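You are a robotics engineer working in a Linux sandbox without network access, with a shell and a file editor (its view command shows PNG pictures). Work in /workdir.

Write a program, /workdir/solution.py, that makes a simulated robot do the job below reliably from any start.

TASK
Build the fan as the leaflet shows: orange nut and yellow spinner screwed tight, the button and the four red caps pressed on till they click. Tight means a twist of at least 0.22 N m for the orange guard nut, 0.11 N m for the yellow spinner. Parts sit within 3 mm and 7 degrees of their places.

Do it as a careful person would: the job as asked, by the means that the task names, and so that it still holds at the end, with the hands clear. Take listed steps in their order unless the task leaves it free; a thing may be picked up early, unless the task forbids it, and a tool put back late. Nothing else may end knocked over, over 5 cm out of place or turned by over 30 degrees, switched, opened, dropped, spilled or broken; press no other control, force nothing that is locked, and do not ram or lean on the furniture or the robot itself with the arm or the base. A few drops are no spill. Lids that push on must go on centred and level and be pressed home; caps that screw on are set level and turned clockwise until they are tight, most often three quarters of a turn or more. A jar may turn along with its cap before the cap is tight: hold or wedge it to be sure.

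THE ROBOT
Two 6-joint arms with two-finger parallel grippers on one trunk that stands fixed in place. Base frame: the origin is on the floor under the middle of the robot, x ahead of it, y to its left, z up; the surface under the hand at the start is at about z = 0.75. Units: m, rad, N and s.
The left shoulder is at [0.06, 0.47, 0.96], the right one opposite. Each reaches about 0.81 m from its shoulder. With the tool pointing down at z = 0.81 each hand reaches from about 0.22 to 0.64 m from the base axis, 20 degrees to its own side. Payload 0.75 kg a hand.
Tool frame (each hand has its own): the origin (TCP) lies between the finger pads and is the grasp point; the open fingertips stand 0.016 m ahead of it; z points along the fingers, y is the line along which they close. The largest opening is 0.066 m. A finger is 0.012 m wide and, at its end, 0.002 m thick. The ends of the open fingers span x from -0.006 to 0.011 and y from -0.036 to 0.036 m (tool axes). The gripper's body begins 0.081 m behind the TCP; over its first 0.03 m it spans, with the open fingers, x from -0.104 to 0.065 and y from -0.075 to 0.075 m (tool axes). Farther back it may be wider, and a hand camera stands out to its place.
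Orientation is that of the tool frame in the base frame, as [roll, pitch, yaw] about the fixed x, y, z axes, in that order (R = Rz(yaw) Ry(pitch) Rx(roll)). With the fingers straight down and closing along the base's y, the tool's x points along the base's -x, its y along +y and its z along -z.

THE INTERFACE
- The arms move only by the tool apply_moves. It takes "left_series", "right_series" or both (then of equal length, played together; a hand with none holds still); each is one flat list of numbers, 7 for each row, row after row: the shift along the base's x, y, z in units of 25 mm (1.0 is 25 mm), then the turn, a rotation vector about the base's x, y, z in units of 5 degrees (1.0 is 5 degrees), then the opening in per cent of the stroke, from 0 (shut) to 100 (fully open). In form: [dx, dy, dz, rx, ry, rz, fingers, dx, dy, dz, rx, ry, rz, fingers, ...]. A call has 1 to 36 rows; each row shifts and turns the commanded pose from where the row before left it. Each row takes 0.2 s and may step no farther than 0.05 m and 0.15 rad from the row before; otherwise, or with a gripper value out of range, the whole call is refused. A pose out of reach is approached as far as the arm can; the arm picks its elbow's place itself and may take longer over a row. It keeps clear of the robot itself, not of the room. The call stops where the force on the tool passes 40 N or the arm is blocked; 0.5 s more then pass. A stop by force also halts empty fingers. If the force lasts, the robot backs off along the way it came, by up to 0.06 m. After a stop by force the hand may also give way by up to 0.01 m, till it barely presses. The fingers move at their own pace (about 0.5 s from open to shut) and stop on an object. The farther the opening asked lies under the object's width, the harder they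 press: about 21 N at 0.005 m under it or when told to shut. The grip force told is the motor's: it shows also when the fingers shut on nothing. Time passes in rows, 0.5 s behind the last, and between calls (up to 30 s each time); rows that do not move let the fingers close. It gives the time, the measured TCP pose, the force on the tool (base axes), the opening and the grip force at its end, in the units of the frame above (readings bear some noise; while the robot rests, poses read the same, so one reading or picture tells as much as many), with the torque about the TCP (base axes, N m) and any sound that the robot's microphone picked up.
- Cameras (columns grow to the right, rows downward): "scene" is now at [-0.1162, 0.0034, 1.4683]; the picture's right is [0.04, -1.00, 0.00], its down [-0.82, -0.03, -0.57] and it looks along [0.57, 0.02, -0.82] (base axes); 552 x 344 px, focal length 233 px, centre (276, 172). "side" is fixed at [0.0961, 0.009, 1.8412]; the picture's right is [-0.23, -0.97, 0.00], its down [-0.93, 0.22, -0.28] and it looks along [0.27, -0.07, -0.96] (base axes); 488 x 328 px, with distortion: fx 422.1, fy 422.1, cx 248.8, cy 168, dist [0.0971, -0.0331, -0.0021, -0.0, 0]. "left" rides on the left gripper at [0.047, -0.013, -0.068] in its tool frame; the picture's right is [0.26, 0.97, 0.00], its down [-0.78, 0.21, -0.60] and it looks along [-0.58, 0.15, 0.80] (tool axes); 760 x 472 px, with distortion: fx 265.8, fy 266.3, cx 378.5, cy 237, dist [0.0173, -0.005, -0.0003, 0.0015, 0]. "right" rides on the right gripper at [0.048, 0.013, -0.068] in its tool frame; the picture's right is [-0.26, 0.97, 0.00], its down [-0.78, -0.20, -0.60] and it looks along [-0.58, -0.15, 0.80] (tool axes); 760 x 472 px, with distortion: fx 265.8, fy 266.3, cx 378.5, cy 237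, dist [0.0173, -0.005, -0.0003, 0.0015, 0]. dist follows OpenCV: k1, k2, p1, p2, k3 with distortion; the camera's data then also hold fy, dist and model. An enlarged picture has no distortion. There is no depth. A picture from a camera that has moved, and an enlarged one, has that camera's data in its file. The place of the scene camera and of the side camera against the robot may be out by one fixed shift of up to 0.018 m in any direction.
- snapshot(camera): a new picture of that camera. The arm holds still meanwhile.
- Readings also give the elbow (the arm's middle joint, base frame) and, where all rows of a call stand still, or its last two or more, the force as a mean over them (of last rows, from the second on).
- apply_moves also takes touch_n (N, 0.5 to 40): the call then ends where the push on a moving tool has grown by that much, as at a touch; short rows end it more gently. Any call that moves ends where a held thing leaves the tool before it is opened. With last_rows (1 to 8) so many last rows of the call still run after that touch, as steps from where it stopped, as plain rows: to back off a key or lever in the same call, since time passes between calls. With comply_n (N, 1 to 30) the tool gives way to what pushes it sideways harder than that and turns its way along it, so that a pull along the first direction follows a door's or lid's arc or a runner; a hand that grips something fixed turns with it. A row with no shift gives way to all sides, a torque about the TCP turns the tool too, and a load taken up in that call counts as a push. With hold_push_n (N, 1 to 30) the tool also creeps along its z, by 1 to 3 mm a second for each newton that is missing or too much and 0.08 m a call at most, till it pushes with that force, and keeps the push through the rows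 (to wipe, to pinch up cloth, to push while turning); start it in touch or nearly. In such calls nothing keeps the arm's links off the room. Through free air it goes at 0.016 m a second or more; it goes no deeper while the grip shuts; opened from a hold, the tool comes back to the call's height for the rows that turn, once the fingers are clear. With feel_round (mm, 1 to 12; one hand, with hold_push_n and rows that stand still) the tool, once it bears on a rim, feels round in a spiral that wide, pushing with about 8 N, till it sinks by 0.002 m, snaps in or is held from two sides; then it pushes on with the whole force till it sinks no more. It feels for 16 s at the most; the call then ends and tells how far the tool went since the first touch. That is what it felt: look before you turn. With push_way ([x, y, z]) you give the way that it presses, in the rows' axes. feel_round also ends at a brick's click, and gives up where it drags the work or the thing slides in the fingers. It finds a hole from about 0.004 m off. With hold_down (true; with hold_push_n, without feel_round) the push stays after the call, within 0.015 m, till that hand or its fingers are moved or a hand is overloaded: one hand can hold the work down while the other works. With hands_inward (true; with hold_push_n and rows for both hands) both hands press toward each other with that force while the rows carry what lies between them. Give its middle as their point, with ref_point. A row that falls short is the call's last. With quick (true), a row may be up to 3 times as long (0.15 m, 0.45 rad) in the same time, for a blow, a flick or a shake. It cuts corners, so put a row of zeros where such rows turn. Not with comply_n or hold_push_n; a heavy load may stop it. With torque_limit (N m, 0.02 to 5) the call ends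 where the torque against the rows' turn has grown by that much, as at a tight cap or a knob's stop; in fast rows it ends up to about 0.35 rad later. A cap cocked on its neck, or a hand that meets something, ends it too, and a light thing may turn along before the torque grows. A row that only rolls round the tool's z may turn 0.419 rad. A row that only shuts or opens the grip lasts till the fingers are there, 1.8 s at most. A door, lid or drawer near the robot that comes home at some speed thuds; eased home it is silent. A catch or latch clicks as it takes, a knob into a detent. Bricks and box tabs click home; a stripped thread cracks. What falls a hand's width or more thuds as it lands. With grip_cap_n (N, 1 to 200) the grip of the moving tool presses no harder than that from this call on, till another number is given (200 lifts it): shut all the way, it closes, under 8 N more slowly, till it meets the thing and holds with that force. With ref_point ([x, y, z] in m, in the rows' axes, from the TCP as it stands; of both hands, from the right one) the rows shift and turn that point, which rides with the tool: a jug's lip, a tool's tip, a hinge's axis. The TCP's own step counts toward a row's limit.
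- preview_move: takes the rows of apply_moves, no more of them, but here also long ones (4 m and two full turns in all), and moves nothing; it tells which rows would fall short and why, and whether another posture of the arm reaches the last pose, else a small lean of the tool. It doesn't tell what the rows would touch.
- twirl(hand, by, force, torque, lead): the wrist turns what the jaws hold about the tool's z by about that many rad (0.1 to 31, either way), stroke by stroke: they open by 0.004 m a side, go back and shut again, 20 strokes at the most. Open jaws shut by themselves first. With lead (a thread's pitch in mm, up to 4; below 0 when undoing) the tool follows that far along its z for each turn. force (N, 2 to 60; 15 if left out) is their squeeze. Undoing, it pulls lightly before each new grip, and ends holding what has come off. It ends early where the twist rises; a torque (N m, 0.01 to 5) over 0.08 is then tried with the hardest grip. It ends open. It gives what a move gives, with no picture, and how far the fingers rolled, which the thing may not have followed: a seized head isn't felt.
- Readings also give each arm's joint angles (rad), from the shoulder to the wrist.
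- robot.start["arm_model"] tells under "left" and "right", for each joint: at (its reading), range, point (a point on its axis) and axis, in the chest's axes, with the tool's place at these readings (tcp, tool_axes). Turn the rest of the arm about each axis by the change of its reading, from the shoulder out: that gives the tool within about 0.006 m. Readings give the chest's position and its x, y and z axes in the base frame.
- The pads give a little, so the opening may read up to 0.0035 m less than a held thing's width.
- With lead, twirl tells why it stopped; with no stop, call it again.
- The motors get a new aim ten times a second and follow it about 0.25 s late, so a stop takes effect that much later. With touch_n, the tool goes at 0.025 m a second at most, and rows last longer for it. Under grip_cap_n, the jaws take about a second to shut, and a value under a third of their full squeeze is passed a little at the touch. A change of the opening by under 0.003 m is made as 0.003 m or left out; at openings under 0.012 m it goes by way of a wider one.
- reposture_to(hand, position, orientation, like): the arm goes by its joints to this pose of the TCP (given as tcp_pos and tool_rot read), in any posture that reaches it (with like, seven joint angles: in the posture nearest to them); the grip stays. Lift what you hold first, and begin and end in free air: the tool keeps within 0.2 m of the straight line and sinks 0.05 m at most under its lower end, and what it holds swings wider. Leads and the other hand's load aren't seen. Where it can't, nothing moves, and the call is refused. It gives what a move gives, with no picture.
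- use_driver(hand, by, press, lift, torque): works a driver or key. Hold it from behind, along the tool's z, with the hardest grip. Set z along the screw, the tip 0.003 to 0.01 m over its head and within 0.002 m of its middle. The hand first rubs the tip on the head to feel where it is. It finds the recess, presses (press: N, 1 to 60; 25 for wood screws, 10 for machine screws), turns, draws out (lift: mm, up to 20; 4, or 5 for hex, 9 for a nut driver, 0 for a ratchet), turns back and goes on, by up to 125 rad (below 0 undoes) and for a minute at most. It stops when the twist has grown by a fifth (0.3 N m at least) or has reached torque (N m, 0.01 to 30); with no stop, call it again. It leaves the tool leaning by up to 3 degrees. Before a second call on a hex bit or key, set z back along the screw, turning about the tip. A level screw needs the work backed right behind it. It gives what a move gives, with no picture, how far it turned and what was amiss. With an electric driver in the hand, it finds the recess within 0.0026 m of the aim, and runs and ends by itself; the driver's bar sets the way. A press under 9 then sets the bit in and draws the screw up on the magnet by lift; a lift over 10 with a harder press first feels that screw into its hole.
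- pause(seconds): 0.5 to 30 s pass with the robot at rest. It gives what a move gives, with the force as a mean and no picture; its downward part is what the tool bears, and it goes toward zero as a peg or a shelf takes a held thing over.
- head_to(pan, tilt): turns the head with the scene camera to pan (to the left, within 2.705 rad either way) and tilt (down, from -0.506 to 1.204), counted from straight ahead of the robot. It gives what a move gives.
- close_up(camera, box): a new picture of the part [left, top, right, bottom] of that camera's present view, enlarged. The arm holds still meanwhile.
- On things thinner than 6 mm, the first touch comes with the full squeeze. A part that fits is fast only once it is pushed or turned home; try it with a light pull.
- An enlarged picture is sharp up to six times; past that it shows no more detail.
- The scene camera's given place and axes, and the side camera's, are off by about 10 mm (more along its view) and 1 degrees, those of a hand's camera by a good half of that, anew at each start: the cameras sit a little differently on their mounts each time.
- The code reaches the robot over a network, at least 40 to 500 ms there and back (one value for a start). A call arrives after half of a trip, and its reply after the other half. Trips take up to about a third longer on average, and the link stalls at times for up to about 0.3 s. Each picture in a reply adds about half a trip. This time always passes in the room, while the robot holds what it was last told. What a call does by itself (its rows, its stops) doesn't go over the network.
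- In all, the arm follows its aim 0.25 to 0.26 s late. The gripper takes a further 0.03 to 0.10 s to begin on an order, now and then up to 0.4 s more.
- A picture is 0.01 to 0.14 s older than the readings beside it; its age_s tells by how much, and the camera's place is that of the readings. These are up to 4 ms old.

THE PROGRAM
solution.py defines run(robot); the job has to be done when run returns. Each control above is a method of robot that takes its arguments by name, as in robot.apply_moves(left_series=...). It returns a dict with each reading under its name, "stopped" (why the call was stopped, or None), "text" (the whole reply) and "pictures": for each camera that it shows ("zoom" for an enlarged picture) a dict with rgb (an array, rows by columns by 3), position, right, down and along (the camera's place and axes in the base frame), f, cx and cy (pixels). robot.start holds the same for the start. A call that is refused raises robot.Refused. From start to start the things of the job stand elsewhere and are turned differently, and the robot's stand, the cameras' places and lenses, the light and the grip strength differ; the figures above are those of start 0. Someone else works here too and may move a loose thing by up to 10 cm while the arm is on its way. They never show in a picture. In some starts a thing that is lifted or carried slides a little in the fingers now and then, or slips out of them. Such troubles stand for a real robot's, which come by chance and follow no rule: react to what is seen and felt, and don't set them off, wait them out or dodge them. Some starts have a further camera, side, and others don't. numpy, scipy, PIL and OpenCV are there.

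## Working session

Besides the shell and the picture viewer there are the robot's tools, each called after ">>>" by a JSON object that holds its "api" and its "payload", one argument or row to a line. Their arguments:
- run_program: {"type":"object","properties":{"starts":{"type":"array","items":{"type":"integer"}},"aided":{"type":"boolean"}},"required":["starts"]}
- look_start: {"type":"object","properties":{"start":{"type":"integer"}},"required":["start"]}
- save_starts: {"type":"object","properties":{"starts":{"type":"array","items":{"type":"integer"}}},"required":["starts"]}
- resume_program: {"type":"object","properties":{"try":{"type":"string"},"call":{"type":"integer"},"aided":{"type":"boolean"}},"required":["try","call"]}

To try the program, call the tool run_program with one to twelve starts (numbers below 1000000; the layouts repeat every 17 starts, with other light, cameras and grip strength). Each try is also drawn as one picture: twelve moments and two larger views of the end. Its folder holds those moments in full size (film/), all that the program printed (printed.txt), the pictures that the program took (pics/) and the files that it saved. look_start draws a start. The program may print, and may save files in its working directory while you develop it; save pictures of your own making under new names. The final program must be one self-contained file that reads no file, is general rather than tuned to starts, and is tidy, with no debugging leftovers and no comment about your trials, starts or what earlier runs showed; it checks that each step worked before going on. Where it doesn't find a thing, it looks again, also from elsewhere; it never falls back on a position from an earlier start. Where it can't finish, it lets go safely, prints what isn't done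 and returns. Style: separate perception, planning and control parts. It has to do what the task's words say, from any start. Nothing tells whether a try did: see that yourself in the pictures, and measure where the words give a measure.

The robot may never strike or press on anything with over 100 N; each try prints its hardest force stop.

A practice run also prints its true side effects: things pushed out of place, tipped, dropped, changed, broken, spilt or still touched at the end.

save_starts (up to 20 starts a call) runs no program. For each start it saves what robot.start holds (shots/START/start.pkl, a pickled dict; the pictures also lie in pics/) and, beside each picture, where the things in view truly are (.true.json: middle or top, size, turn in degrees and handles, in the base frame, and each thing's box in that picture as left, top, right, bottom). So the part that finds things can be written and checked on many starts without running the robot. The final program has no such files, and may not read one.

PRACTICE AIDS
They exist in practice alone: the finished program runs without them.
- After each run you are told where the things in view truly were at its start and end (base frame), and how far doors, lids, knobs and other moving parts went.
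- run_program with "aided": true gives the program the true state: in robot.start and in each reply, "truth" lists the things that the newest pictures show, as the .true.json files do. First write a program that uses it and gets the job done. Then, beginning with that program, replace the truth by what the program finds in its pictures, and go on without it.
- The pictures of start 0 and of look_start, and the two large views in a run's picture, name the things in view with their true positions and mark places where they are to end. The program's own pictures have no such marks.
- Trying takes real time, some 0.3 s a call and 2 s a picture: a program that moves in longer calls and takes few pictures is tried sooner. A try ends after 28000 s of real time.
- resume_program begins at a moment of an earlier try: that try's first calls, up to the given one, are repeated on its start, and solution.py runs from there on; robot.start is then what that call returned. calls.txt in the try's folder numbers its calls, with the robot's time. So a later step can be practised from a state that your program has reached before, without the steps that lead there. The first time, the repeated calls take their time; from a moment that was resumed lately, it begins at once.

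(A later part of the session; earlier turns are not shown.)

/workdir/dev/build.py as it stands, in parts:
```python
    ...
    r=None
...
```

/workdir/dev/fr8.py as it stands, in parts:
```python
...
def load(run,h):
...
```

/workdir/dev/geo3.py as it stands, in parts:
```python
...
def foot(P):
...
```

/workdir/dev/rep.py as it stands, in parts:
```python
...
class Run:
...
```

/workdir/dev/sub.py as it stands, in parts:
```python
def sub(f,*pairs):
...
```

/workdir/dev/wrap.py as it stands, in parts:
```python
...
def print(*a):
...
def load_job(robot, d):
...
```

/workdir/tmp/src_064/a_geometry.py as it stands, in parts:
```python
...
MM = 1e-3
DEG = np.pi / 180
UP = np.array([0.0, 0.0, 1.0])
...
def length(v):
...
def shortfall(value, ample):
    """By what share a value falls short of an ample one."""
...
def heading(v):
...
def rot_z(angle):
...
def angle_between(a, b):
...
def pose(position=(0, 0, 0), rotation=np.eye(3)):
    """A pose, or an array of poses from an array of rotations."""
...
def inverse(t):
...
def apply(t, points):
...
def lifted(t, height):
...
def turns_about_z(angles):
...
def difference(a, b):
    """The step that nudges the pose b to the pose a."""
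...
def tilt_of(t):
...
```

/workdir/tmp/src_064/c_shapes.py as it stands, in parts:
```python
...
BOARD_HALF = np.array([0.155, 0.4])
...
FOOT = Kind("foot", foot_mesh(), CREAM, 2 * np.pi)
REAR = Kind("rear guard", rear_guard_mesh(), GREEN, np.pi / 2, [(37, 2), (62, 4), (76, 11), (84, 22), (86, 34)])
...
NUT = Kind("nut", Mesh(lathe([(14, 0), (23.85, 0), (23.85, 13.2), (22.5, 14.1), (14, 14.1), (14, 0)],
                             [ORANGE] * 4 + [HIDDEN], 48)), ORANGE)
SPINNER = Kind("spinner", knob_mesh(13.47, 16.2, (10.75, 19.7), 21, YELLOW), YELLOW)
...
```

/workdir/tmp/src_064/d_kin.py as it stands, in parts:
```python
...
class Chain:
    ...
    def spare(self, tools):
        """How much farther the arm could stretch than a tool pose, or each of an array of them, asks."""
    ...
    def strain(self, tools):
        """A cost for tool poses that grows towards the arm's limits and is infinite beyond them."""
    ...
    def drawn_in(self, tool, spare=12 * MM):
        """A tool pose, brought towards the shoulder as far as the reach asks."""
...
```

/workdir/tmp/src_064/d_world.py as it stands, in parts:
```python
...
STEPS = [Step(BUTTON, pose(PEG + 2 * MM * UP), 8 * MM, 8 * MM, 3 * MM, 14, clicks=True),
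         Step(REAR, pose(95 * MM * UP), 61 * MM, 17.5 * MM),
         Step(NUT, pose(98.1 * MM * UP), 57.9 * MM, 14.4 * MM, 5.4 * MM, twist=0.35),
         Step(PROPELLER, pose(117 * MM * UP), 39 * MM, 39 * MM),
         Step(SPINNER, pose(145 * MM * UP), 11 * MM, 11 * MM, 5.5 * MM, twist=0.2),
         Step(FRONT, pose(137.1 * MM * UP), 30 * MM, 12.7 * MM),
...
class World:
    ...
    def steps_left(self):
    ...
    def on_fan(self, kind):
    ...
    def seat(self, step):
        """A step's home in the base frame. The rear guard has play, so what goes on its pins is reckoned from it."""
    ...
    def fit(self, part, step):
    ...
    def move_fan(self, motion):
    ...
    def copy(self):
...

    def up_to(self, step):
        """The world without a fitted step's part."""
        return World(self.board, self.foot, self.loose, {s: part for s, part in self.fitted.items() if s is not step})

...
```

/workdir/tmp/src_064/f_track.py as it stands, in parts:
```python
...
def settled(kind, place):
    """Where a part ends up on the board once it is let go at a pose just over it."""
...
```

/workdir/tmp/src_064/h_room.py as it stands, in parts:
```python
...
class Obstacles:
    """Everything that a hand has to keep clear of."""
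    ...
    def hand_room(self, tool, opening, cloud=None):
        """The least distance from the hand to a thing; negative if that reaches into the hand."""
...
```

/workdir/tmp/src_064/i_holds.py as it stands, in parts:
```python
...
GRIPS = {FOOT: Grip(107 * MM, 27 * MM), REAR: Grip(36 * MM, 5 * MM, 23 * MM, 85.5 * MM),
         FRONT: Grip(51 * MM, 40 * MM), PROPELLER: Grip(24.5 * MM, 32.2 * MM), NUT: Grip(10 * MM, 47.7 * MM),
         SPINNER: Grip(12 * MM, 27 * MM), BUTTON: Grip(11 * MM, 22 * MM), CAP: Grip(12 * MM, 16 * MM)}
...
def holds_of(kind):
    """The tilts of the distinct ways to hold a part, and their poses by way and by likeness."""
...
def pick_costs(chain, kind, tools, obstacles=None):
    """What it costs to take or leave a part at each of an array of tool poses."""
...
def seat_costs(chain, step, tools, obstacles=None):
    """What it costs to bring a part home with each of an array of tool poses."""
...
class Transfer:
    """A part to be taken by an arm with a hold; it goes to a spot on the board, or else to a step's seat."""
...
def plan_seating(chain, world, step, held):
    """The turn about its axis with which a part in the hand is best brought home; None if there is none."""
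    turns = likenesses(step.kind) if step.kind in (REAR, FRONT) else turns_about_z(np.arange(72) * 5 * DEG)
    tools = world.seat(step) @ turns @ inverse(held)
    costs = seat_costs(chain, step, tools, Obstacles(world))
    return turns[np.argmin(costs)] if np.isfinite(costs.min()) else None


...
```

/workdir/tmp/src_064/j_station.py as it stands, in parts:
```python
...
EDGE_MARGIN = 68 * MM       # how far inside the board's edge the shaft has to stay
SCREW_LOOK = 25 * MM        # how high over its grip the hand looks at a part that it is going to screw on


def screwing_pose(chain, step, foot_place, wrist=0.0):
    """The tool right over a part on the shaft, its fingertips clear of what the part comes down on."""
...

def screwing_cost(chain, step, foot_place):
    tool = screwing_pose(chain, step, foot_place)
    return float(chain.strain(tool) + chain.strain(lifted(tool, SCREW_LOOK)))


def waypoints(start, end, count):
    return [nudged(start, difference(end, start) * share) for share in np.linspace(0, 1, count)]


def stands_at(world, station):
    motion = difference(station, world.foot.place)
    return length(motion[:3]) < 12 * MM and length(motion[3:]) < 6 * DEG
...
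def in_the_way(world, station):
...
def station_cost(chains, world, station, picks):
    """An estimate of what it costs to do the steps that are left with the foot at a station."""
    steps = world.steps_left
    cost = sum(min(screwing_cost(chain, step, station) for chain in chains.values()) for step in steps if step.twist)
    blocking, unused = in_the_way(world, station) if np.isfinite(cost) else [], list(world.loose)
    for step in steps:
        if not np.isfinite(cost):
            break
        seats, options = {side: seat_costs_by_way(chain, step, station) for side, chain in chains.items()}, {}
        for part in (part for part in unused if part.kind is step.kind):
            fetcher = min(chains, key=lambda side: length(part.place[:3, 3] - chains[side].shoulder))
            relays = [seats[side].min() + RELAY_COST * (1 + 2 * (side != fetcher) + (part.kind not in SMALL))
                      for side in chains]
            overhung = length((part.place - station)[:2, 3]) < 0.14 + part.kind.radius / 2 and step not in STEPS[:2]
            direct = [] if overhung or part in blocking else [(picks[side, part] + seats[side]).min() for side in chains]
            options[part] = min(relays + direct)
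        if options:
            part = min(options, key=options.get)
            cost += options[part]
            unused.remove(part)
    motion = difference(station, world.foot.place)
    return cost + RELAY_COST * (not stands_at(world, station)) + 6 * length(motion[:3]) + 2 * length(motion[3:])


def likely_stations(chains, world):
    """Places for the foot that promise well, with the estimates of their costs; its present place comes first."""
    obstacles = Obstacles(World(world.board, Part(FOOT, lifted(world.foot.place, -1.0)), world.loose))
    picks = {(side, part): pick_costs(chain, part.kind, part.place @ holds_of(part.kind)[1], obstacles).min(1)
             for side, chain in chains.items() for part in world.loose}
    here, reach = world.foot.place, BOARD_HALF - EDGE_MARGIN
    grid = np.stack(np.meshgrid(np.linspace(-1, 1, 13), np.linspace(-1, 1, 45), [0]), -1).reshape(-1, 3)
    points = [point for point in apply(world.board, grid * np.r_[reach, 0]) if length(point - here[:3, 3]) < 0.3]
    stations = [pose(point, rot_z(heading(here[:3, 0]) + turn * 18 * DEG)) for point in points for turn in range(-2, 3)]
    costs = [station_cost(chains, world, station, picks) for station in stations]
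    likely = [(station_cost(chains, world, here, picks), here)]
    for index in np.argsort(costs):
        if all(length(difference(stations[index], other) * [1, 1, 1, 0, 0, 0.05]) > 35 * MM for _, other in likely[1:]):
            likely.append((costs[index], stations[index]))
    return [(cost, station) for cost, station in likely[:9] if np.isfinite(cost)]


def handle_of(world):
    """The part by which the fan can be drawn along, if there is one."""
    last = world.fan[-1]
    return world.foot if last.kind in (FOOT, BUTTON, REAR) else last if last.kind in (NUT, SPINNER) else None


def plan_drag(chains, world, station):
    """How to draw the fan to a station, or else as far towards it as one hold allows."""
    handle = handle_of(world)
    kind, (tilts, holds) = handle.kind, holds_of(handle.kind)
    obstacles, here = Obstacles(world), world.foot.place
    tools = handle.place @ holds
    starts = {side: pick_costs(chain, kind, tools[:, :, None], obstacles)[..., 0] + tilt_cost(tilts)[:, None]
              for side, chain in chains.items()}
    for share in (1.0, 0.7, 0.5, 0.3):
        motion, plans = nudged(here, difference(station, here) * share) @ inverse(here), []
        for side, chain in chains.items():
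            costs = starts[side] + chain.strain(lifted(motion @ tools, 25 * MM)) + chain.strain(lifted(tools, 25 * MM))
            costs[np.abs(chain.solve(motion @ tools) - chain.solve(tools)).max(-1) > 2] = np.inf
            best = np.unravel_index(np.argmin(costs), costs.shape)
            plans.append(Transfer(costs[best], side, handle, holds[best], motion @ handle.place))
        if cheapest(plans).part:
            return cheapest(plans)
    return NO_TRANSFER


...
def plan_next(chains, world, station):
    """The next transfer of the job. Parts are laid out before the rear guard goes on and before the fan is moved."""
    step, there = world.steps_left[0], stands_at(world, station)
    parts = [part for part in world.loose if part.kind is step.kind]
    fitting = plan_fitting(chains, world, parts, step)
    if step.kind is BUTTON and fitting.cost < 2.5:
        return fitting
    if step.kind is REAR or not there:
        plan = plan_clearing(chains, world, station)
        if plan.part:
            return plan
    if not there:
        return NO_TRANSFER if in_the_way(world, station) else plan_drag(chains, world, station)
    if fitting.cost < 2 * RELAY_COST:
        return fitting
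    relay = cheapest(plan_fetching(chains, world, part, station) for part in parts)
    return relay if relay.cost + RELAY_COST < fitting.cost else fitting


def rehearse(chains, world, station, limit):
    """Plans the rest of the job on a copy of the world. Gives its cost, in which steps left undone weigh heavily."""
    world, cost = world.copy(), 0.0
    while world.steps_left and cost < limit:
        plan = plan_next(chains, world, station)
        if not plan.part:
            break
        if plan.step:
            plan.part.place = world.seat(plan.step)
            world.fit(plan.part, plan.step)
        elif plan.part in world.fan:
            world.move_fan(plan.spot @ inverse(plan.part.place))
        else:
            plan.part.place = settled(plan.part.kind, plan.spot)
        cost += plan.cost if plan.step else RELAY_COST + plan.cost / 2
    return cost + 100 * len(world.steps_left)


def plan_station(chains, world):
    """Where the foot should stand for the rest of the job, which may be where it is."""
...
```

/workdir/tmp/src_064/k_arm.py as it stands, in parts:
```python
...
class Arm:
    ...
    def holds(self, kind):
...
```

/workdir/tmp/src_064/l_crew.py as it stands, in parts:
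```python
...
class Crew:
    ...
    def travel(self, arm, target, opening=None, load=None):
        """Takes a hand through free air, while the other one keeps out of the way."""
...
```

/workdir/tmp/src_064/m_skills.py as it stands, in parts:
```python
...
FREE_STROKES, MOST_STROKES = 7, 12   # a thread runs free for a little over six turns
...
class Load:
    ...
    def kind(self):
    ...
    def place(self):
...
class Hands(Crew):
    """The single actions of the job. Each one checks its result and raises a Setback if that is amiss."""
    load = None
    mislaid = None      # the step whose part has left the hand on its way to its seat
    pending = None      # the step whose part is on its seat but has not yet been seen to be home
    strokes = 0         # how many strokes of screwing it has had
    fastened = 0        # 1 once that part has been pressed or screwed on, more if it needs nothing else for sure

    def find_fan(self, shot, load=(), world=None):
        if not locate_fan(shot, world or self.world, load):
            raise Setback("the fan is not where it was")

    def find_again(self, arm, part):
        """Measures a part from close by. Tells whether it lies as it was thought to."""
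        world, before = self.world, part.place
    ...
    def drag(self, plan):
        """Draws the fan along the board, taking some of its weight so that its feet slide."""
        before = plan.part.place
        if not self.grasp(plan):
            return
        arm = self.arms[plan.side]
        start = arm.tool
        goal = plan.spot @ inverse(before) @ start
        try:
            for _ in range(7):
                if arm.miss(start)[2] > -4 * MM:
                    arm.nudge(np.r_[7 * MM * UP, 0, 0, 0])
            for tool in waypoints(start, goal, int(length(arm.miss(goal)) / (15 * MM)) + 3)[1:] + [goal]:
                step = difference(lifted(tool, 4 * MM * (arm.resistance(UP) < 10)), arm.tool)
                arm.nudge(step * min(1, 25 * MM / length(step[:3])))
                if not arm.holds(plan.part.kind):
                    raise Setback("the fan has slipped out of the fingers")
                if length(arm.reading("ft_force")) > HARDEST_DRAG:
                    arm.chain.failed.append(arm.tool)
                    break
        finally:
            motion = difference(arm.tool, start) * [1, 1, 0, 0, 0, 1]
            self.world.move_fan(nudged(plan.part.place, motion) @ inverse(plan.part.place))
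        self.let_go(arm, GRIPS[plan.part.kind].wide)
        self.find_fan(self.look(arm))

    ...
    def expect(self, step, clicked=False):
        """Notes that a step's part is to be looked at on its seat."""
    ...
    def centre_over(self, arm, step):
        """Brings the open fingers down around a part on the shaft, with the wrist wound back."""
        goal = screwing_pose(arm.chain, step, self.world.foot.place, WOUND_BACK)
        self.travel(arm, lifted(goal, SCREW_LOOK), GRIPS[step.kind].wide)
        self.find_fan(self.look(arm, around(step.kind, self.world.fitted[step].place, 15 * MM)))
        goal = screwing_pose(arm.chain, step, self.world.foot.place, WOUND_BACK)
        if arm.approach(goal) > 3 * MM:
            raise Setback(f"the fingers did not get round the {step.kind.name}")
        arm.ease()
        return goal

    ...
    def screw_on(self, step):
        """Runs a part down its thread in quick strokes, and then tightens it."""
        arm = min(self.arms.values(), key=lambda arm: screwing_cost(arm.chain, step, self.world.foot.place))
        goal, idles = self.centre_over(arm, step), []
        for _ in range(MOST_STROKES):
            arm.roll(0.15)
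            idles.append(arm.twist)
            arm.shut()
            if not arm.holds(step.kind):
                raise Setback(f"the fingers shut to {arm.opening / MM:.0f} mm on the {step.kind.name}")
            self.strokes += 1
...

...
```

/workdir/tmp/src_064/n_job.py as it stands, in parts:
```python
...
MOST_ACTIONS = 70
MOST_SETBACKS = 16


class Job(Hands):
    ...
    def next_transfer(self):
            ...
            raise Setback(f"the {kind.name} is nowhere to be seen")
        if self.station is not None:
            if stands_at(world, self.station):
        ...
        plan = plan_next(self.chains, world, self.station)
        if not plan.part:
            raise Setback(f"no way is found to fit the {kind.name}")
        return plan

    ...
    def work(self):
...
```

```bash
cd /workdir && cat > tmp/q.py <<'E'
exec(open('/workdir/dev/rep.py').read())
np.set_printoptions(precision=1,suppress=True,linewidth=200)
r=Run('065_start38'); d=[s['state'] for s in r.L['shots'] if s['state']['load'] and s['state']['call']>299][0]
j=load_job(Rb,d); print(d['call']); step=STEPS[2]; ch=j.load.arm.chain; ob=Obstacles(j.world)
held=j.load.held; print(held[:3,3]*1e3, held[:3,2]/DEG, 'plan',inverse(j.load.plan.hold)[:3,3]*1e3)
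for h,name in ((held,'held'),(inverse(j.load.plan.hold),'plan')):
  tools=j.world.seat(step)@turns_about_z(np.arange(72)*5*DEG)@inverse(h)
  c=seat_costs(ch,step,tools)
  for up in (0,5.4):
    print(name,up,[(k*5,round(c[k],1),round(ob.hand_room(lifted(tools[k],up*MM),GRIPS[NUT].loose)*1e3,1)) for k in np.argsort(c)[:8]])
E
python tmp/q.py; sed -n 1,12p dev/plan1.py
```

```text
304
[ 7.8 -0.4 21.1] [-27.3  -0.6 -50.3] plan [ 7.3 -0.  21.7]
held 0 [(np.int64(50), np.float64(0.0), -3.1), (np.int64(45), np.float64(0.0), -3.2), (np.int64(55), np.float64(0.0), -3.1), (np.int64(40), np.float64(0.0), -3.2), (np.int64(60), np.float64(0.0), -3.1), (np.int64(35), np.float64(0.0), -3.1), (np.int64(65), np.float64(0.0), -3.1), (np.int64(30), np.float64(0.0), -3.2)]
held 5.4 [(np.int64(50), np.float64(0.0), 1.6), (np.int64(45), np.float64(0.0), 1.6), (np.int64(55), np.float64(0.0), 1.6), (np.int64(40), np.float64(0.0), 1.6), (np.int64(60), np.float64(0.0), 1.5), (np.int64(35), np.float64(0.0), 1.6), (np.int64(65), np.float64(0.0), 0.5), (np.int64(30), np.float64(0.0), 1.6)]
plan 0 [(np.int64(45), np.float64(0.1), 5.1), (np.int64(50), np.float64(0.1), 5.1), (np.int64(40), np.float64(0.1), 5.1), (np.int64(55), np.float64(0.1), 5.1), (np.int64(35), np.float64(0.1), 5.1), (np.int64(60), np.float64(0.1), 5.1), (np.int64(30), np.float64(0.1), 5.1), (np.int64(65), np.float64(0.1), 1.3)]
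plan 5.4 [(np.int64(45), np.float64(0.1), 10.5), (np.int64(50), np.float64(0.1), 10.5), (np.int64(40), np.float64(0.1), 10.5), (np.int64(55), np.float64(0.1), 10.5), (np.int64(35), np.float64(0.1), 10.5), (np.int64(60), np.float64(0.1), 9.0), (np.int64(30), np.float64(0.1), 8.5), (np.int64(65), np.float64(0.1), 1.7)]
exec(open('/workdir/dev/off.py').read())
NAMES={'rear guard':(REAR,0),'front guard':(FRONT,0),'blue propeller':(PROPELLER,0),'black push button':(BUTTON,0),'orange guard nut':(NUT,0),'yellow spinner':(SPINNER,0),'red guard cap':(CAP,0)}
def world_of(k,rng):
    T={}
    for j in (k+34,k+17,k):
        for n,v in truth(j).items():
            if len(v)>=len(T.get(n,[])): T[n]=v
    c,a=shaft(T['fan foot with motor'][0]); b=T['fan parts board'][0]['centre']
    W=World(pose([b[0],b[1],BOARD_TOP]),Part(FOOT,pose([c[0],c[1],BOARD_TOP],rot_z(a))),[])
    for n,(kind,_) in NAMES.items():
        for t in T[n]:
            p=np.array([*t['centre'][:2],0.]); p[2]=W.floor(p); P=pose(p,rot_z((t['yaw'] or 0)*DEG if kind.period else 0))
```

```bash
cd /workdir && cat dev/sub.py && cat > tmp/ed.py <<'E'
exec(open('/workdir/dev/sub.py').read())
sub('j_station',
('''SCREW_LOOK = 25 * MM        # how high over its grip the hand looks at a part that it is going to screw on
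''','''SCREW_LOOK = 25 * MM        # how high over its grip the hand looks at a part that it is going to screw on
HANDLE_COSTS = {FOOT: 0, NUT: 10, SPINNER: 30}      # drawing the fan by a part that is screwed on may loosen that
'''),
(('def screwing_cost','def waypoints'),'''def screwing_cost(chain, step, foot_place):
    """What it costs an arm to screw a part on. It wants reach to spare, since the fan shifts a little in the work."""
    tool = screwing_pose(chain, step, foot_place)
    return float(chain.strain(tool) + 15 * shortfall(chain.spare(tool), 45 * MM) ** 2)


def least_screwing_cost(chains, step, foot_place):
    return min(screwing_cost(chain, step, foot_place) for chain in chains.values()) if step.twist else 0.0


'''),
('''    cost = sum(min(screwing_cost(chain, step, station) for chain in chains.values()) for step in steps if step.twist)
''','''    cost = sum(least_screwing_cost(chains, step, station) for step in steps)
'''),
(('def likely_stations','def handle_of'),'''def is_trapped(chains, world, part):
    """Whether no hand can get at a loose part."""
    tools, obstacles = part.place @ holds_of(part.kind)[1], Obstacles(world)
    return all(np.isinf(pick_costs(chain, part.kind, tools, obstacles)).all() for chain in chains.values())


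def likely_stations(chains, world):
    """Places for the foot that promise well, with the estimates of their costs; its present place comes first."""
    here, reach = world.foot.place, BOARD_HALF - EDGE_MARGIN
    fanless = world.with_foot_at(lifted(here, -1.0))
    obstacles = Obstacles(fanless)
    picks = {(side, part): pick_costs(chain, part.kind, part.place @ holds_of(part.kind)[1], obstacles).min(1)
             for side, chain in chains.items() for part in world.loose}
    trapped = [part for part in world.loose if is_trapped(chains, world, part) > is_trapped(chains, fanless, part)]
    grid = np.stack(np.meshgrid(np.linspace(-1, 1, 13), np.linspace(-1, 1, 45), [0]), -1).reshape(-1, 3)
    points = [point for point in apply(world.board, grid * np.r_[reach, 0]) if length(point - here[:3, 3]) < 0.3]
    turns = np.arange(-2, 3) * 18 * DEG if handle_of(world).kind is FOOT else [0.0]
    stations = [pose(point, rot_z(heading(here[:3, 0]) + turn)) for point in points for turn in turns]
    likely = [(station_cost(chains, world, here, picks), here)]
    options = [(station_cost(chains, world, station, picks), station) for station in stations]
    for cost, station in sorted(options, key=lambda option: option[0]):
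        if len(likely) == 9 or not np.isfinite(cost):
            break
        if (all(length(difference(station, other) * [1, 1, 1, 0, 0, 0.05]) > 35 * MM for _, other in likely[1:])
                and not any(part in in_the_way(world, station) or is_trapped(chains, world.with_foot_at(station), part)
                            for part in trapped)):
            likely.append((cost, station))
    return likely


'''),
('''plans.append(Transfer(costs[best], side, handle, holds[best], motion @ handle.place))''',
 '''plans.append(Transfer(costs[best] + HANDLE_COSTS[kind], side, handle, holds[best], motion @ handle.place))'''),
('''    step, there = world.steps_left[0], stands_at(world, station)
''','''    step, there = world.steps_left[0], stands_at(world, station)
    station = world.foot.place if there else station
'''),
('''            world.fit(plan.part, plan.step)
''','''            world.fit(plan.part, plan.step)
            cost += least_screwing_cost(chains, plan.step, world.foot.place)
'''),
)
sub('d_world',
('''    def up_to(self, step):''','''    def with_foot_at(self, place):
        """The world with the fan at another place."""
        world = self.copy()
        world.move_fan(place @ inverse(self.foot.place))
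        return replace(world, loose=self.loose)

    def up_to(self, step):'''))
sub('i_holds',
('''    costs = seat_costs(chain, step, tools, Obstacles(world))
    return turns[np.argmin(costs)] if np.isfinite(costs.min()) else None
''','''    for height in (0.0, step.rest):
        costs = seat_costs(chain, step, lifted(tools, height), Obstacles(world))
        if np.isfinite(costs.min()):
            return turns[np.argmin(costs)]
    return None
'''))
sub('m_skills',
('''        self.travel(arm, lifted(goal, SCREW_LOOK), GRIPS[step.kind].wide)''','''        self.travel(arm, arm.chain.drawn_in(lifted(goal, SCREW_LOOK)), GRIPS[step.kind].wide)'''),
('''        arm = min(self.arms.values(), key=lambda arm: screwing_cost(arm.chain, step, self.world.foot.place))
''','''        place = self.world.foot.place
        arm = min(self.arms.values(), key=lambda arm: (screwing_cost(arm.chain, step, place),
                                                       length(place[:3, 3] - arm.chain.shoulder)))
'''),
('''        arm = self.arms[plan.side]
        start = arm.tool
        goal = plan.spot''','''        for step, part in self.world.fitted.items():
            if part is plan.part:       # a part that has served as a handle is tightened again
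                self.expect(step)
                self.strokes, self.tugs = FREE_STROKES, self.tugs + 1
        arm = self.arms[plan.side]
        start = arm.tool
        goal = plan.spot'''),
('''    fastened = 0        # 1 once''','''    tugs = 0            # how often the fan has been drawn along by a part that is screwed on
    fastened = 0        # 1 once'''))
sub('n_job',
('''MOST_SETBACKS = 16
''','''MOST_SETBACKS = 16
MOST_TUGS = 3
'''),
(('        if self.station is not None:','        if not plan.part:\n            raise'),'''        if self.station is not None and (stands_at(world, self.station) or not world.on_fan(REAR)):
            plan = plan_next(self.chains, world, self.station)
            if plan.part:
                return plan
        self.station = plan_station(self.chains, world) if self.tugs < MOST_TUGS else world.foot.place
        plan = plan_next(self.chains, world, self.station)
'''))
E
python tmp/ed.py && python dev/build.py && sed -n '/def next_transfer/,/def secure/p' src/n_job.py; sed -n 12,40p dev/plan1.py
```

```text
def sub(f,*pairs):
    f='/workdir/'+(f if '.' in f else 'src/'+f+'.py'); s=open(f).read()
    for a,b in pairs:
        if isinstance(a,tuple):
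            i=s.index(a[0]); j=s.index(a[1],i) if a[1] else len(s); s=s[:i]+b+s[j:]
        else:
            assert a in s,(f,a); s=s.replace(a,b)
    open(f,'w').write(s)
3097 lines
    def next_transfer(self):
        world, kind = self.world, self.world.steps_left[0].kind
        if not any(part.kind is kind for part in world.loose):
            raise Setback(f"the {kind.name} is nowhere to be seen")
        if self.station is not None and (stands_at(world, self.station) or not world.on_fan(REAR)):
            plan = plan_next(self.chains, world, self.station)
            if plan.part:
                return plan
        self.station = plan_station(self.chains, world) if self.tugs < MOST_TUGS else world.foot.place
        plan = plan_next(self.chains, world, self.station)
        if not plan.part:
            raise Setback(f"no way is found to fit the {kind.name}")
        return plan

    def secure(self, step):
            p=np.array([*t['centre'][:2],0.]); p[2]=W.floor(p); P=pose(p,rot_z((t['yaw'] or 0)*DEG if kind.period else 0))
            if kind is CAP and t['centre'][2]<.7585: P=pose(p,rot_z(rng.uniform(0,6.3)))@resting_pose(CAP,np.pi/2)
            W.loose.append(Part(kind,P))
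    return W
def desc(p,ch):
    T=p.part.place@p.hold
    return '%s:%s t%.0f c%.1f'%(p.part.kind.name[:5],p.side[0],angle_between(p.hold[:3,2],-UP)/DEG*np.sign(-p.hold[2,0]+1e-9),p.cost)+('' if p.spot is None else '->(%.0f,%.0f)%s'%(*(p.spot[:2,3]*1e3),'L' if tilt_of(p.spot)>1 else ''))
def dry(k,seed=0):
    rng=np.random.default_rng(seed+k); W=world_of(k,rng); st=pickle.load(open(f'shots/{k}/start.pkl','rb')); ch={h:Chain(st,h) for h in ('left','right')}; out=[]
    S=plan_station(ch,W); d=difference(S,W.foot.place); out.append('S(%.0f,%.0f d%.0f a%.0f L%.0f R%.0f)'%(*(S[:2,3]*1e3),length(d[:3])*1e3,d[5]/DEG,*[length((S[:3,3]-c.shoulder)[:2])*1e3 for c in ch.values()]))
    for _ in range(25):
        if not W.steps_left: break
        p=plan_next(ch,W,S)
        if not p.part: out.append('FAIL '+W.steps_left[0].kind.name); break
        out.append(desc(p,ch))
        if p.step: p.part.place=W.seat(p.step); W.fit(p.part,p.step)
        elif p.part in W.fan: W.move_fan(p.spot@inverse(p.part.place))
        else: p.part.place=settled(p.part.kind,p.spot)
    return out
if __name__=='__main__':
    for k in map(int,sys.argv[1:]):
        t=time.time(); o=dry(k); print(k,'%.0fs'%(time.time()-t),' '.join(o),flush=True)
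```

```bash
cd /workdir && cat > dev/plan2.py <<'E'
"""plan2.py RUN:CALL... | shove pickles : plans on from a logged state"""
exec(open('/workdir/dev/rep.py').read())
import time
def desc(p,ch):
    return '%s:%s t%.0f c%.1f'%(p.part.kind.name[:5],p.side[0],angle_between(p.hold[:3,2],-UP)/DEG*np.sign(-p.hold[2,0]+1e-9),p.cost)+('' if p.spot is None else '->(%.0f,%.0f)%s'%(*(p.spot[:2,3]*1e3),'L' if tilt_of(p.spot)>1 else ''))
def dry(ch,W):
    t=time.time(); S=plan_station(ch,W); d=difference(S,W.foot.place); out=['%.0fs S(%.0f,%.0f d%.0f a%.0f)'%(time.time()-t,*(S[:2,3]*1e3),length(d[:3])*1e3,d[5]/DEG)]
    for _ in range(25):
        if not W.steps_left: break
        p=plan_next(ch,W,S)
        if not p.part: out.append('FAIL '+W.steps_left[0].kind.name); break
        out.append(desc(p,ch))
        if p.step: p.part.place=W.seat(p.step); W.fit(p.part,p.step)
        elif p.part in W.fan: W.move_fan(p.spot@inverse(p.part.place))
        else: p.part.place=settled(p.part.kind,p.spot)
    return ' '.join(out)
for a in sys.argv[1:]:
    if a.endswith('pkl'):
        for n,d,place in pickle.load(open(a,'rb')):
            j=load_job(Rb,d); kind=j.world.steps_left[0].kind
            if kind is NUT:
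                next(p for p in j.world.loose if p.kind is NUT).place=place; print(n,place[:2,3].round(3),dry(j.chains,j.world),flush=True)
    else:
        n,c=a.split(':'); d=[d for d in Run(n).L['states'] if d['call']<=int(c)][-1]; j=load_job(Rb,d); print(a,dry(j.chains,j.world),flush=True)
E
(timeout 570 python dev/plan2.py 065_start44:323 065_start46:411 065_start46:585 065_start38:755 065_start42:479 tmp/shove1.pkl > tmp/sh1.txt 2>&1 & timeout 570 python dev/plan2.py tmp/shove2.pkl > tmp/sh2.txt 2>&1; wait); cat tmp/sh1.txt tmp/sh2.txt
```

```text
065_start44:323 36s S(404,48 d87 a0) foot:l t15 c0.6->(404,48) nut:r t22 c1.1 prope:l t-8 c0.2 spinn:r t22 c0.7 front:r t28 c1.7 cap:r t0 c0.1 cap:r t-15 c0.5 cap:r t0 c7.8->(375,-152) cap:l t42 c7.4 cap:r t0 c5.4->(375,-152) cap:l t42 c5.3
065_start46:411 6s S(378,104 d0 a0) prope:l t-8 c0.1 spinn:l t0 c0.0 front:r t33 c2.6 cap:l t0 c0.1 cap:r t-15 c0.6 cap:l t-22 c2.6 cap:l t28 c1.6
065_start46:585 7s S(360,91 d0 a0) front:r t28 c2.1 cap:l t0 c0.1 cap:r t15 c0.3 cap:l t28 c2.1 cap:r t0 c1.3->(330,-112) cap:l t22 c1.2
065_start38:755 5s S(366,73 d0 a0) front:r t28 c1.8 cap:l t8 c0.6 cap:l t28 c2.4 cap:r t-28 c1.9 cap:r t0 c0.0
065_start42:479 4s S(465,-85 d0 a0) prope:l t38 c2.7 spinn:r t8 c0.1 front:r t15 c1.1 cap:r t0 c0.1 cap:r t0 c0.1 cap:r t-22 c3.0 cap:r t-22 c5.4
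063_start27 [ 0.569 -0.02 ] 101s S(408,-96 d59 a0) cap:r t-15 c2.7->(495,-245) cap:r t-22 c5.0->(415,-245) foot:r t8 c0.1->(408,-96) nut:l t-42 c10.1->(395,95) nut:l t-28 c2.5 prope:l t33 c1.8 spinn:r t-15 c1.5 front:r t15 c1.0 cap:r t-8 c0.2 cap:r t-15 c0.5 cap:r t-22 c3.5 cap:r t-28 c3.0
065_start44 [ 0.61  -0.029] 43s S(405,-27 d13 a-18) foot:r t8 c0.1->(405,-27) front:r t15 c1.3->(598,-348) nut:r t42 c11.8->(555,-149) nut:r t8 c0.0 prope:l t22 c0.7 spinn:r t8 c0.3 front:r t15 c1.0 cap:r t0 c0.0 cap:r t0 c0.0 cap:r t-22 c4.1 cap:r t-22 c7.3
065_start44 [ 0.548 -0.024] 115s S(408,100 d138 a0) foot:l t15 c0.6->(408,100) nut:r t-28 c3.5 prope:l t-8 c0.1 spinn:r t33 c1.8 front:r t33 c3.2 cap:r t-15 c0.5 cap:r t-22 c1.2 cap:r t0 c2.8->(375,-85) cap:l t-15 c2.6 cap:r t0 c1.6->(375,-85) cap:l t22 c1.3
065_start39 [ 0.656 -0.121] 26s S(463,-106 d3 a-36) foot:r t0 c0.0->(463,-106) nut:r t38 c15.0->(650,-200) nut:r t22 c1.1 prope:l t-38 c4.3 spinn:l t38 c3.2 front:r t8 c0.9 cap:r t0 c0.0 cap:r t0 c0.1 cap:r t-22 c3.3 cap:r t-15 c1.2
065_start44 [ 0.624 -0.02 ] 42s S(403,93 d133 a0) foot:l t15 c0.6->(403,93) nut:r t42 c8.1->(453,-91) nut:r t-28 c2.5 prope:l t-8 c0.1 spinn:r t28 c1.6 front:r t33 c2.9 cap:r t15 c0.4 cap:r t-22 c0.9 cap:r t0 c3.2->(374,-112) cap:l t-28 c3.0 cap:r t0 c2.1->(374,-92) cap:l t28 c1.8
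065_start44 [ 0.558 -0.003] 80s S(406,-73 d34 a0) cap:r t-15 c3.0->(496,-230) cap:r t33 c5.4->(456,-211) foot:r t8 c0.1->(406,-73) nut:l t-38 c6.3->(389,188) nut:l t-22 c1.4 prope:l t28 c1.2 spinn:r t-22 c1.0 front:r t15 c1.0 cap:r t0 c0.0 cap:r t-8 c0.3 cap:r t-15 c1.4 cap:r t-33 c3.0->(376,-252) cap:r t-15 c0.7
```

```bash
cd /workdir && python dev/build.py 'stop=D.setbacks>=4 or len(D.states)>6' resume=065_start44:11
```

```text
resume at call 323
3097 lines
```

>>> {"api": "resume_program", "payload": {
  "try": "065_start44",
  "call": 323,
  "aided": true
}}

```text
start 44: the program ran to its end; ended at 840 s after 220 calls; force stops 0; side effects: none; picture: runs/066_start44/film.png
truly, at the start (base frame, m): fan foot with motor middle [0.506, 0.111, 0.835], turned -90.0 degrees; rear guard middle [0.55, 0.41, 0.785], turned -90.0 degrees; blue propeller middle [0.373, 0.34, 0.771], turned 178.0 degrees; front guard middle [0.609, -0.223, 0.785], turned -73.0 degrees; black push button middle [0.343, 0.067, 0.766], turned -127.0 degrees; orange guard nut middle [0.595, -0.046, 0.764], turned -45.0 degrees; yellow spinner middle [0.342, -0.088, 0.768], turned -134.0 degrees; red guard cap middle [0.443, -0.089, 0.766], turned -66.0 degrees; red guard cap middle [0.366, -0.184, 0.766], turned 38.0 degrees; red guard cap middle [0.418, -0.182, 0.766], turned -7.0 degrees; red guard cap middle [0.41, -0.282, 0.766], turned 75.0 degrees; fan parts board middle [0.495, 0.11, 0.754], turned -90.0 degrees; clothes peg jaw middle [0.55, -0.579, 0.86], turned to -0.0 degrees (shut 0.0, open 18.0); clothes peg jaw middle [0.588, -0.579, 0.86], turned to -0.0 degrees (shut 0.0, open 18.0)
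truly, at the end (base frame, m): fan foot with motor middle [0.385, -0.012, 0.835], turned -129.0 degrees; rear guard middle [0.406, -0.032, 0.88], turned 140.0 degrees; blue propeller middle [0.373, 0.34, 0.771], turned 178.0 degrees; front guard middle [0.609, -0.223, 0.785], turned -73.0 degrees; black push button middle [0.33, 0.031, 0.788], turned 139.0 degrees; orange guard nut middle [0.407, -0.032, 0.862], turned -149.0 degrees; yellow spinner middle [0.394, -0.226, 0.768], turned -179.0 degrees; red guard cap middle [0.456, -0.246, 0.766], turned -81.0 degrees; red guard cap middle [0.366, -0.184, 0.766], turned 38.0 degrees; red guard cap middle [0.418, -0.182, 0.766], turned -7.0 degrees; red guard cap middle [0.41, -0.282, 0.766], turned 75.0 degrees; fan parts board middle [0.495, 0.11, 0.754], turned -90.0 degrees
truly, parts that move: clothes peg jaw turns from 0 (shut) to 18 (open) degrees: -0 at the start, -0 to -0 on the way, -0 at the end; clothes peg jaw turns from 0 (shut) to 18 (open) degrees: -0 at the start, -0 to -0 on the way, -0 at the end; clothes peg jaw turns from 0 (shut) to 18 (open) degrees: -0 at the start, -0 to -0 on the way, -0 at the end; tumble dryer water tank slides from 0 (shut) to 200 (open) mm: 0 at the start, 0 to 0 on the way, 0 at the end; clothes peg jaw turns from 0 (shut) to 18 (open) degrees: -0 at the start, -0 to -0 on the way, -0 at the end
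halted
calls 220 cpu 123 wall 423
```

```bash
cd /workdir && grep -E " cost |plan_station|PRINT|rear guard \[" runs/066_start44/trace.txt | grep -v "take\|grasp\|drag " | sed 's/moved.*//' | cut -c1-170; python dev/build.py 'stop=D.setbacks>=4 or len(D.states)>4' resume=065_start42:17
```

```text
 323   plan_station 
 323  -> left foot [410.9 -39.  756.3] tilt 0.9 yaw 157.0  tilt 15 cost 0.6 to [404.1  48.1 757. ]  (39s)
 326     . 0.93/293 rear guard [410.1 -37.5 852.2] tilt 0.7 yaw 157.0 err [-0.2  1.8  0.6] tilt 1 yaw 157.0 
 352   . 0.96/298 rear guard [403.7  50.6 851.7] tilt 0.8 yaw 156.0 err [-1.5  1.9  0.1] tilt 1 yaw 156.0 
 352  -> right nut [542.9 -72.9 756.9] tilt 0.5 yaw -0.0 err [-0.1  2.1 -0.1] tilt 0 tilt 22 cost 0.8 step 2  
 370   . 0.98/634 rear guard [403.7  49.7 850.9] tilt 0.9 yaw 156.0 err [-1.7  0.9 -0.7] tilt 1 yaw 156.0 
 377     . 0.95/472 rear guard [404.2  49.6 850.9] tilt 0.8 yaw 155.9 err [-1.1  0.9 -0.7] tilt 1 yaw 156.0 
 377     . 0.95/472 rear guard [404.2  49.6 850.9] tilt 0.8 yaw 155.9 err [-1.1  0.9 -0.7] tilt 1 yaw 156.0 
 384     . 0.87/333 rear guard [404.1  49.7 850.8] tilt 0.9 yaw 155.8 err [-1.2  0.9 -0.8] tilt 1 yaw 156.0 
 390   . 0.77/404 rear guard [404.3  49.9 850.8] tilt 0.5 yaw 155.6 err [-0.9  1.1 -0.8] tilt 1 yaw 156.0 
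 394     . 0.90/497 rear guard [403.8  50.4 852. ] tilt 0.8 yaw 156.0 err [-1.4  1.7  0.4] tilt 1 yaw 156.0 
 414     . 0.71/387 rear guard [404.7  54.3 852. ] tilt 0.7 yaw 155.2 err [-1.5  1.5 -0.6] tilt 1 yaw 148.0 
 414     . 0.80/429 rear guard [404.7  54.1 851.9] tilt 0.8 yaw 148.2 err [-1.6  1.4 -0.7] tilt 1 yaw 148.0 
 450     . 0.96/524 rear guard [405.6  56.7 852.7] tilt 0.4 yaw 146.0 err [-1.3  1.8  0.1] tilt 0 yaw 146.0 
 493   . 0.95/526 rear guard [400.8  58.9 852.5] tilt 0.3 yaw 141.1 err [-1.1  2.  -0.1] tilt 0 yaw 141.0 
 493   plan_station 
 493  -> left nut [401.1  58.9 855. ] tilt 1.4 yaw 143.6 err [-1.7  1.9  0. ] tilt 0 tilt 15 cost 10.2 to [405.7 -27.3 854.4]  (79s)
 496     . 0.90/517 rear guard [400.7  59.2 852.3] tilt 0.3 yaw 141.1 err [-1.2  2.2 -0.3] tilt 0 yaw 141.0 
 523   . 0.96/287 rear guard [406.2 -30.1 852.7] tilt 0.3 yaw 141.4 err [-0.7  2.   0.1] tilt 0 yaw 141.0 
 523   . 0.96/287 rear guard [406.2 -30.1 852.7] tilt 0.3 yaw 141.4 err [-0.7  2.   0.1] tilt 0 yaw 141.0 
 525   . 0.91/544 rear guard [406.3 -30.1 852.7] tilt 0.3 yaw 141.4 err [-0.6  2.   0.1] tilt 0 yaw 141.0 
 530     . 0.98/563 rear guard [405.3 -30.1 851.7] tilt 0.4 yaw 141.2 err [-1.9  2.  -0.9] tilt 0 yaw 141.0 
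resume at call 583
3097 lines
```

>>> {"api": "resume_program", "payload": {
  "try": "065_start42",
  "call": 583,
  "aided": true
}}

```text
start 42: the program ran to its end; ended at 999 s after 115 calls; force stops 0; side effects: none; picture: runs/067_start42/film.png
truly, at the start (base frame, m): fan foot with motor middle [0.556, 0.011, 0.835], turned -90.0 degrees; rear guard middle [0.599, 0.362, 0.785], turned 86.0 degrees; blue propeller middle [0.47, 0.165, 0.771], turned -90.0 degrees; front guard middle [0.636, -0.346, 0.785], turned 18.0 degrees; black push button middle [0.497, -0.133, 0.766], turned 62.0 degrees; orange guard nut middle [0.615, -0.135, 0.764], turned -90.0 degrees; yellow spinner middle [0.431, -0.159, 0.768], turned 33.0 degrees; red guard cap middle [0.563, -0.173, 0.766], turned 160.0 degrees; red guard cap middle [0.409, -0.264, 0.766], turned -123.0 degrees; red guard cap middle [0.401, -0.23, 0.766], turned -170.0 degrees; red guard cap middle [0.464, -0.384, 0.766], turned 78.0 degrees; fan parts board middle [0.545, 0.01, 0.754], turned -90.0 degrees
truly, at the end (base frame, m): fan foot with motor middle [0.452, -0.061, 0.835], turned -134.0 degrees; rear guard middle [0.473, -0.083, 0.88], turned -44.0 degrees; blue propeller middle [0.473, -0.083, 0.888], turned -26.0 degrees; front guard middle [0.473, -0.083, 0.922], turned 46.0 degrees; black push button middle [0.4, -0.013, 0.788], turned -14.0 degrees; orange guard nut middle [0.472, -0.082, 0.862], turned -134.0 degrees; yellow spinner middle [0.472, -0.082, 0.913], turned -7.0 degrees; red guard cap middle [0.55, -0.233, 0.766], turned 160.0 degrees; red guard cap middle [0.409, -0.264, 0.766], turned -123.0 degrees; red guard cap middle [0.401,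 -0.23, 0.766], turned -170.0 degrees; red guard cap middle [0.464, -0.384, 0.766], turned 78.0 degrees; fan parts board middle [0.545, 0.01, 0.754], turned -90.0 degrees
truly, parts that move: tumble dryer water tank slides from 0 (shut) to 200 (open) mm: 0 at the start, 0 to 0 on the way, 0 at the end; clothes peg jaw turns from 0 (shut) to 18 (open) degrees: -0 at the start, -0 to -0 on the way, -0 at the end; clothes peg jaw turns from 0 (shut) to 18 (open) degrees: -0 at the start, -0 to -0 on the way, -0 at the end; clothes peg jaw turns from 0 (shut) to 18 (open) degrees: -0 at the start, -0 to -0 on the way, -0 at the end
halted
calls 115 cpu 5 wall 535
```

```bash
cd /workdir && cat dev/tight.py; python dev/tight.py $(ls runs | grep -E "^(065|066|067)") 2>&1 | cut -c1-230; python dev/calls.py 066_start44 398 414 | cut -c1-200
```

```text
exec(open('/workdir/dev/rep.py').read())
for name in sys.argv[1:]:
    r=Run(name); C=r.L['calls']; out=name[-7:]; seq=[]; total=0; idles=[]
    def tw(rep,s):
        R=Rotation.from_euler('xyz',rep[s+'_tool_rot']).as_matrix(); return -R[:,2]@rep[s+'_torque']
    for i,(n,k,rep) in enumerate(C):
        s=next((s for s in ('left','right') if s+'_series' in k),None)
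        if not s: continue
        rows=np.array(k[s+'_series']).reshape(-1,7); roll=-rows[:,5].sum()*5*DEG
        pure=np.abs(rows[:,:3]).max()==0 and abs(roll)>.02
        if pure and rows[0,6]==0:
            total+=roll
            if 'torque_limit' in k:
                if rep['stopped']: out+=' STOP@%d'%(i+1)
            else: seq.append(tw(rep,s))
        elif pure and abs(roll-.15)<.01: idles.append(tw(rep,s))
        elif not pure and np.abs(rows[:,:3]).max()>0 and seq and seq[-1]-np.median(idles)>.2:
            out+='\n   %d total %.1f idle %.2f last %s'%(i+1,total,np.median(idles),' '.join('%.0f'%(100*(x-np.median(idles))) for x in seq[-14:])); seq=[]; total=0; idles=[]
    print(out)
start30
   475 total 38.4 idle 0.09 last 17 18 19 18 19 21 23 19 18 21 27 29 37 42
   694 total 38.0 idle 0.10 last 2 3 9 9 12 14 16 12 16 18 15 21 17 25
start36
   468 total 38.3 idle 0.10 last 24 22 22 31 30 29 32 23 36 30 28 40 26 40
start37
   396 total 38.5 idle 0.08 last 8 10 8 15 16 18 18 25 30 28 32 31 35 43
   605 total 37.5 idle 0.09 last 5 3 2 -0 1 3 6 14 22 22
start38
   540 total 39.5 idle 0.09 last -0 1 2 3 3 3 6 21 22 29 30 33 38 37
   750 total 39.3 idle 0.09 last -0 -1 2 4 15 17 18 19 19 19 18 23 18 21
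start39
   490 total 39.5 idle 0.10 last 10 11 16 15 18 22 24 25 26 25 32 31 35 35
   686 total 37.7 idle 0.11 last 3 4 0 8 8 9 14 9 13 16 15 19 22 22
start40
   347 total 38.6 idle 0.09 last 7 15 16 15 17 19 23 21 23 23 26 32 35 37
   530 total 37.8 idle 0.07 last 15 11 6 13 11 11 7 15 15 19 17 18 25 24
start41
   471 total 39.0 idle 0.11 last 2 7 12 15 18 17 20 25 19 29 27 33 36 38
   651 total 38.8 idle 0.10 last 2 2 1 2 -4 -1 4 1 7 5 6 23 17 22
start42
   474 total 38.0 idle 0.13 last 11 11 14 17 18 18 24 28 24 30 34 31 47 45
start43
   385 total 38.8 idle 0.11 last 10 22 8 14 15 14 21 30 13 19 28 35 35 38
   612 total 38.3 idle 0.11 last 2 1 3 11 17 15 13 17 18 17 15 19 20 40
start44
start45
   367 total 38.0 idle 0.09 last 2 -1 12 9 7 7 25 20 24 24 29 33 39 42
   539 total 37.7 idle 0.11 last 8 5 14 16 17 18 15 17 22 19 18 18 37 42
start46
   406 total 38.0 idle 0.11 last 1 4 9 12 11 17 19 26 20 33 28 31 36 36
   580 total 37.7 idle 0.09 last 5 1 6 6 3 -2 3 13 12 14 17 15 23 20
start44
   165 total 38.2 idle 0.11 last 9 15 20 15 17 20 18 21 26 30 0 15 38 42
   217 total 0.2 idle 0.07 last 54 64
start42
   76 total 37.7 idle 0.11 last 3 1 5 0 -0 5 11 12 17 20 19 21 18 22
398 l 1 d [-1.2 -0.9 -2.6] p [405.6  53.  878.7] z [ 0.2 -0. ] q6 -2.75 o 61.3 g 0 F [ 2.1 -2.   3.3] tw -0.14   
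399 l 1 d [-1.4 -0.8 -1.2] p [404.8  53.  877. ] z [0.1 0. ] q6 -2.75 o 61.3 g 0 F [ 1.9 -2.   3.3] tw 0.10   
400 l 1 d [-0.9 -0.8  0. ] p [403.4  52.4 876. ] z [0.  0.1] q6 -2.75 o 61.3 g 0 F [-0.2  0.9  2.4] tw 0.01   
401 l 1 d [4.5 1.7 8.6] p [403.1  52.9 876. ] z [0.  0.3] q6 -2.75 o 61.3 g 0 F [ 3.7 -4.4  0. ] tw 0.06   
402 l 1 d [0. 0. 0.] p [403.8  52.4 875.9] z [0.2 0.2] q6 -2.61 o 61.3 g 0 F [ 2.3 -4.2  0. ] tw 0.09   
403 l 2 d [0. 0. 0.] p [403.6  52.5 875.9] z [0.2 0.1] q6 -2.61 o 46.6 g 33 F [ 4.5 -4.8  0.1] tw 0.10   
404 l 13 d [0. 0. 0.] p [404.2  54.5 875.2] z [0.3 0.6] q6 2.58 o 46.5 g 33 F [ 2.7 -2.6  0.2] tw 0.16 {'torque_limit': 0.21}  
405 l 2 d [0. 0. 0.] p [403.8  54.7 875.3] z [0.1 0.6] q6 2.59 o 61.5 g 0 F [-1.8  2.8 -1.8] tw 0.11   
406 l 14 d [0. 0. 0.] p [404.4  52.7 877.2] z [0.3 0.2] q6 -2.73 o 61.5 g 0 F [ 4.1 -5.9 -0.2] tw -0.13   
407 l 1 d [0. 0. 0.] p [404.3  52.9 877.2] z [0.2 0.2] q6 -2.60 o 61.5 g 0 F [ 2.3 -3.2 -0.8] tw 0.11   
408 l 2 d [0. 0. 0.] p [405.4  53.5 877.5] z [0.2 0.1] q6 -2.59 o 46.8 g 33 F [-2.5  3.8  0.4] tw -0.05   
409 l 13 d [0. 0. 0.] p [406.9  54.1 876.6] z [0.6 0.2] q6 2.59 o 46.5 g 31 F [ 0.3 -0.9 -0.2] tw 0.14 {'torque_limit': 0.21}  
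410 l 2 d [0. 0. 0.] p [406.6  54.  876.6] z [0.5 0.2] q6 2.60 o 61.5 g 0 F [ 7.  -8.8  1.2] tw 0.09   
411 l 14 d [0. 0. 0.] p [405.5  53.6 876.4] z [0.2 0.1] q6 -2.73 o 61.5 g 0 F [ 5.3 -6.7  1.2] tw -0.11   
412 l 25 d [-6.  -2.1 15.7] p [401.7  50.7 902.8] z [-0.1  0.1] q6 -2.77 o 61.5 g 0 F [ 2.2 -1.3  4. ] tw -0.12   
413 snapshot
414 close_up
```

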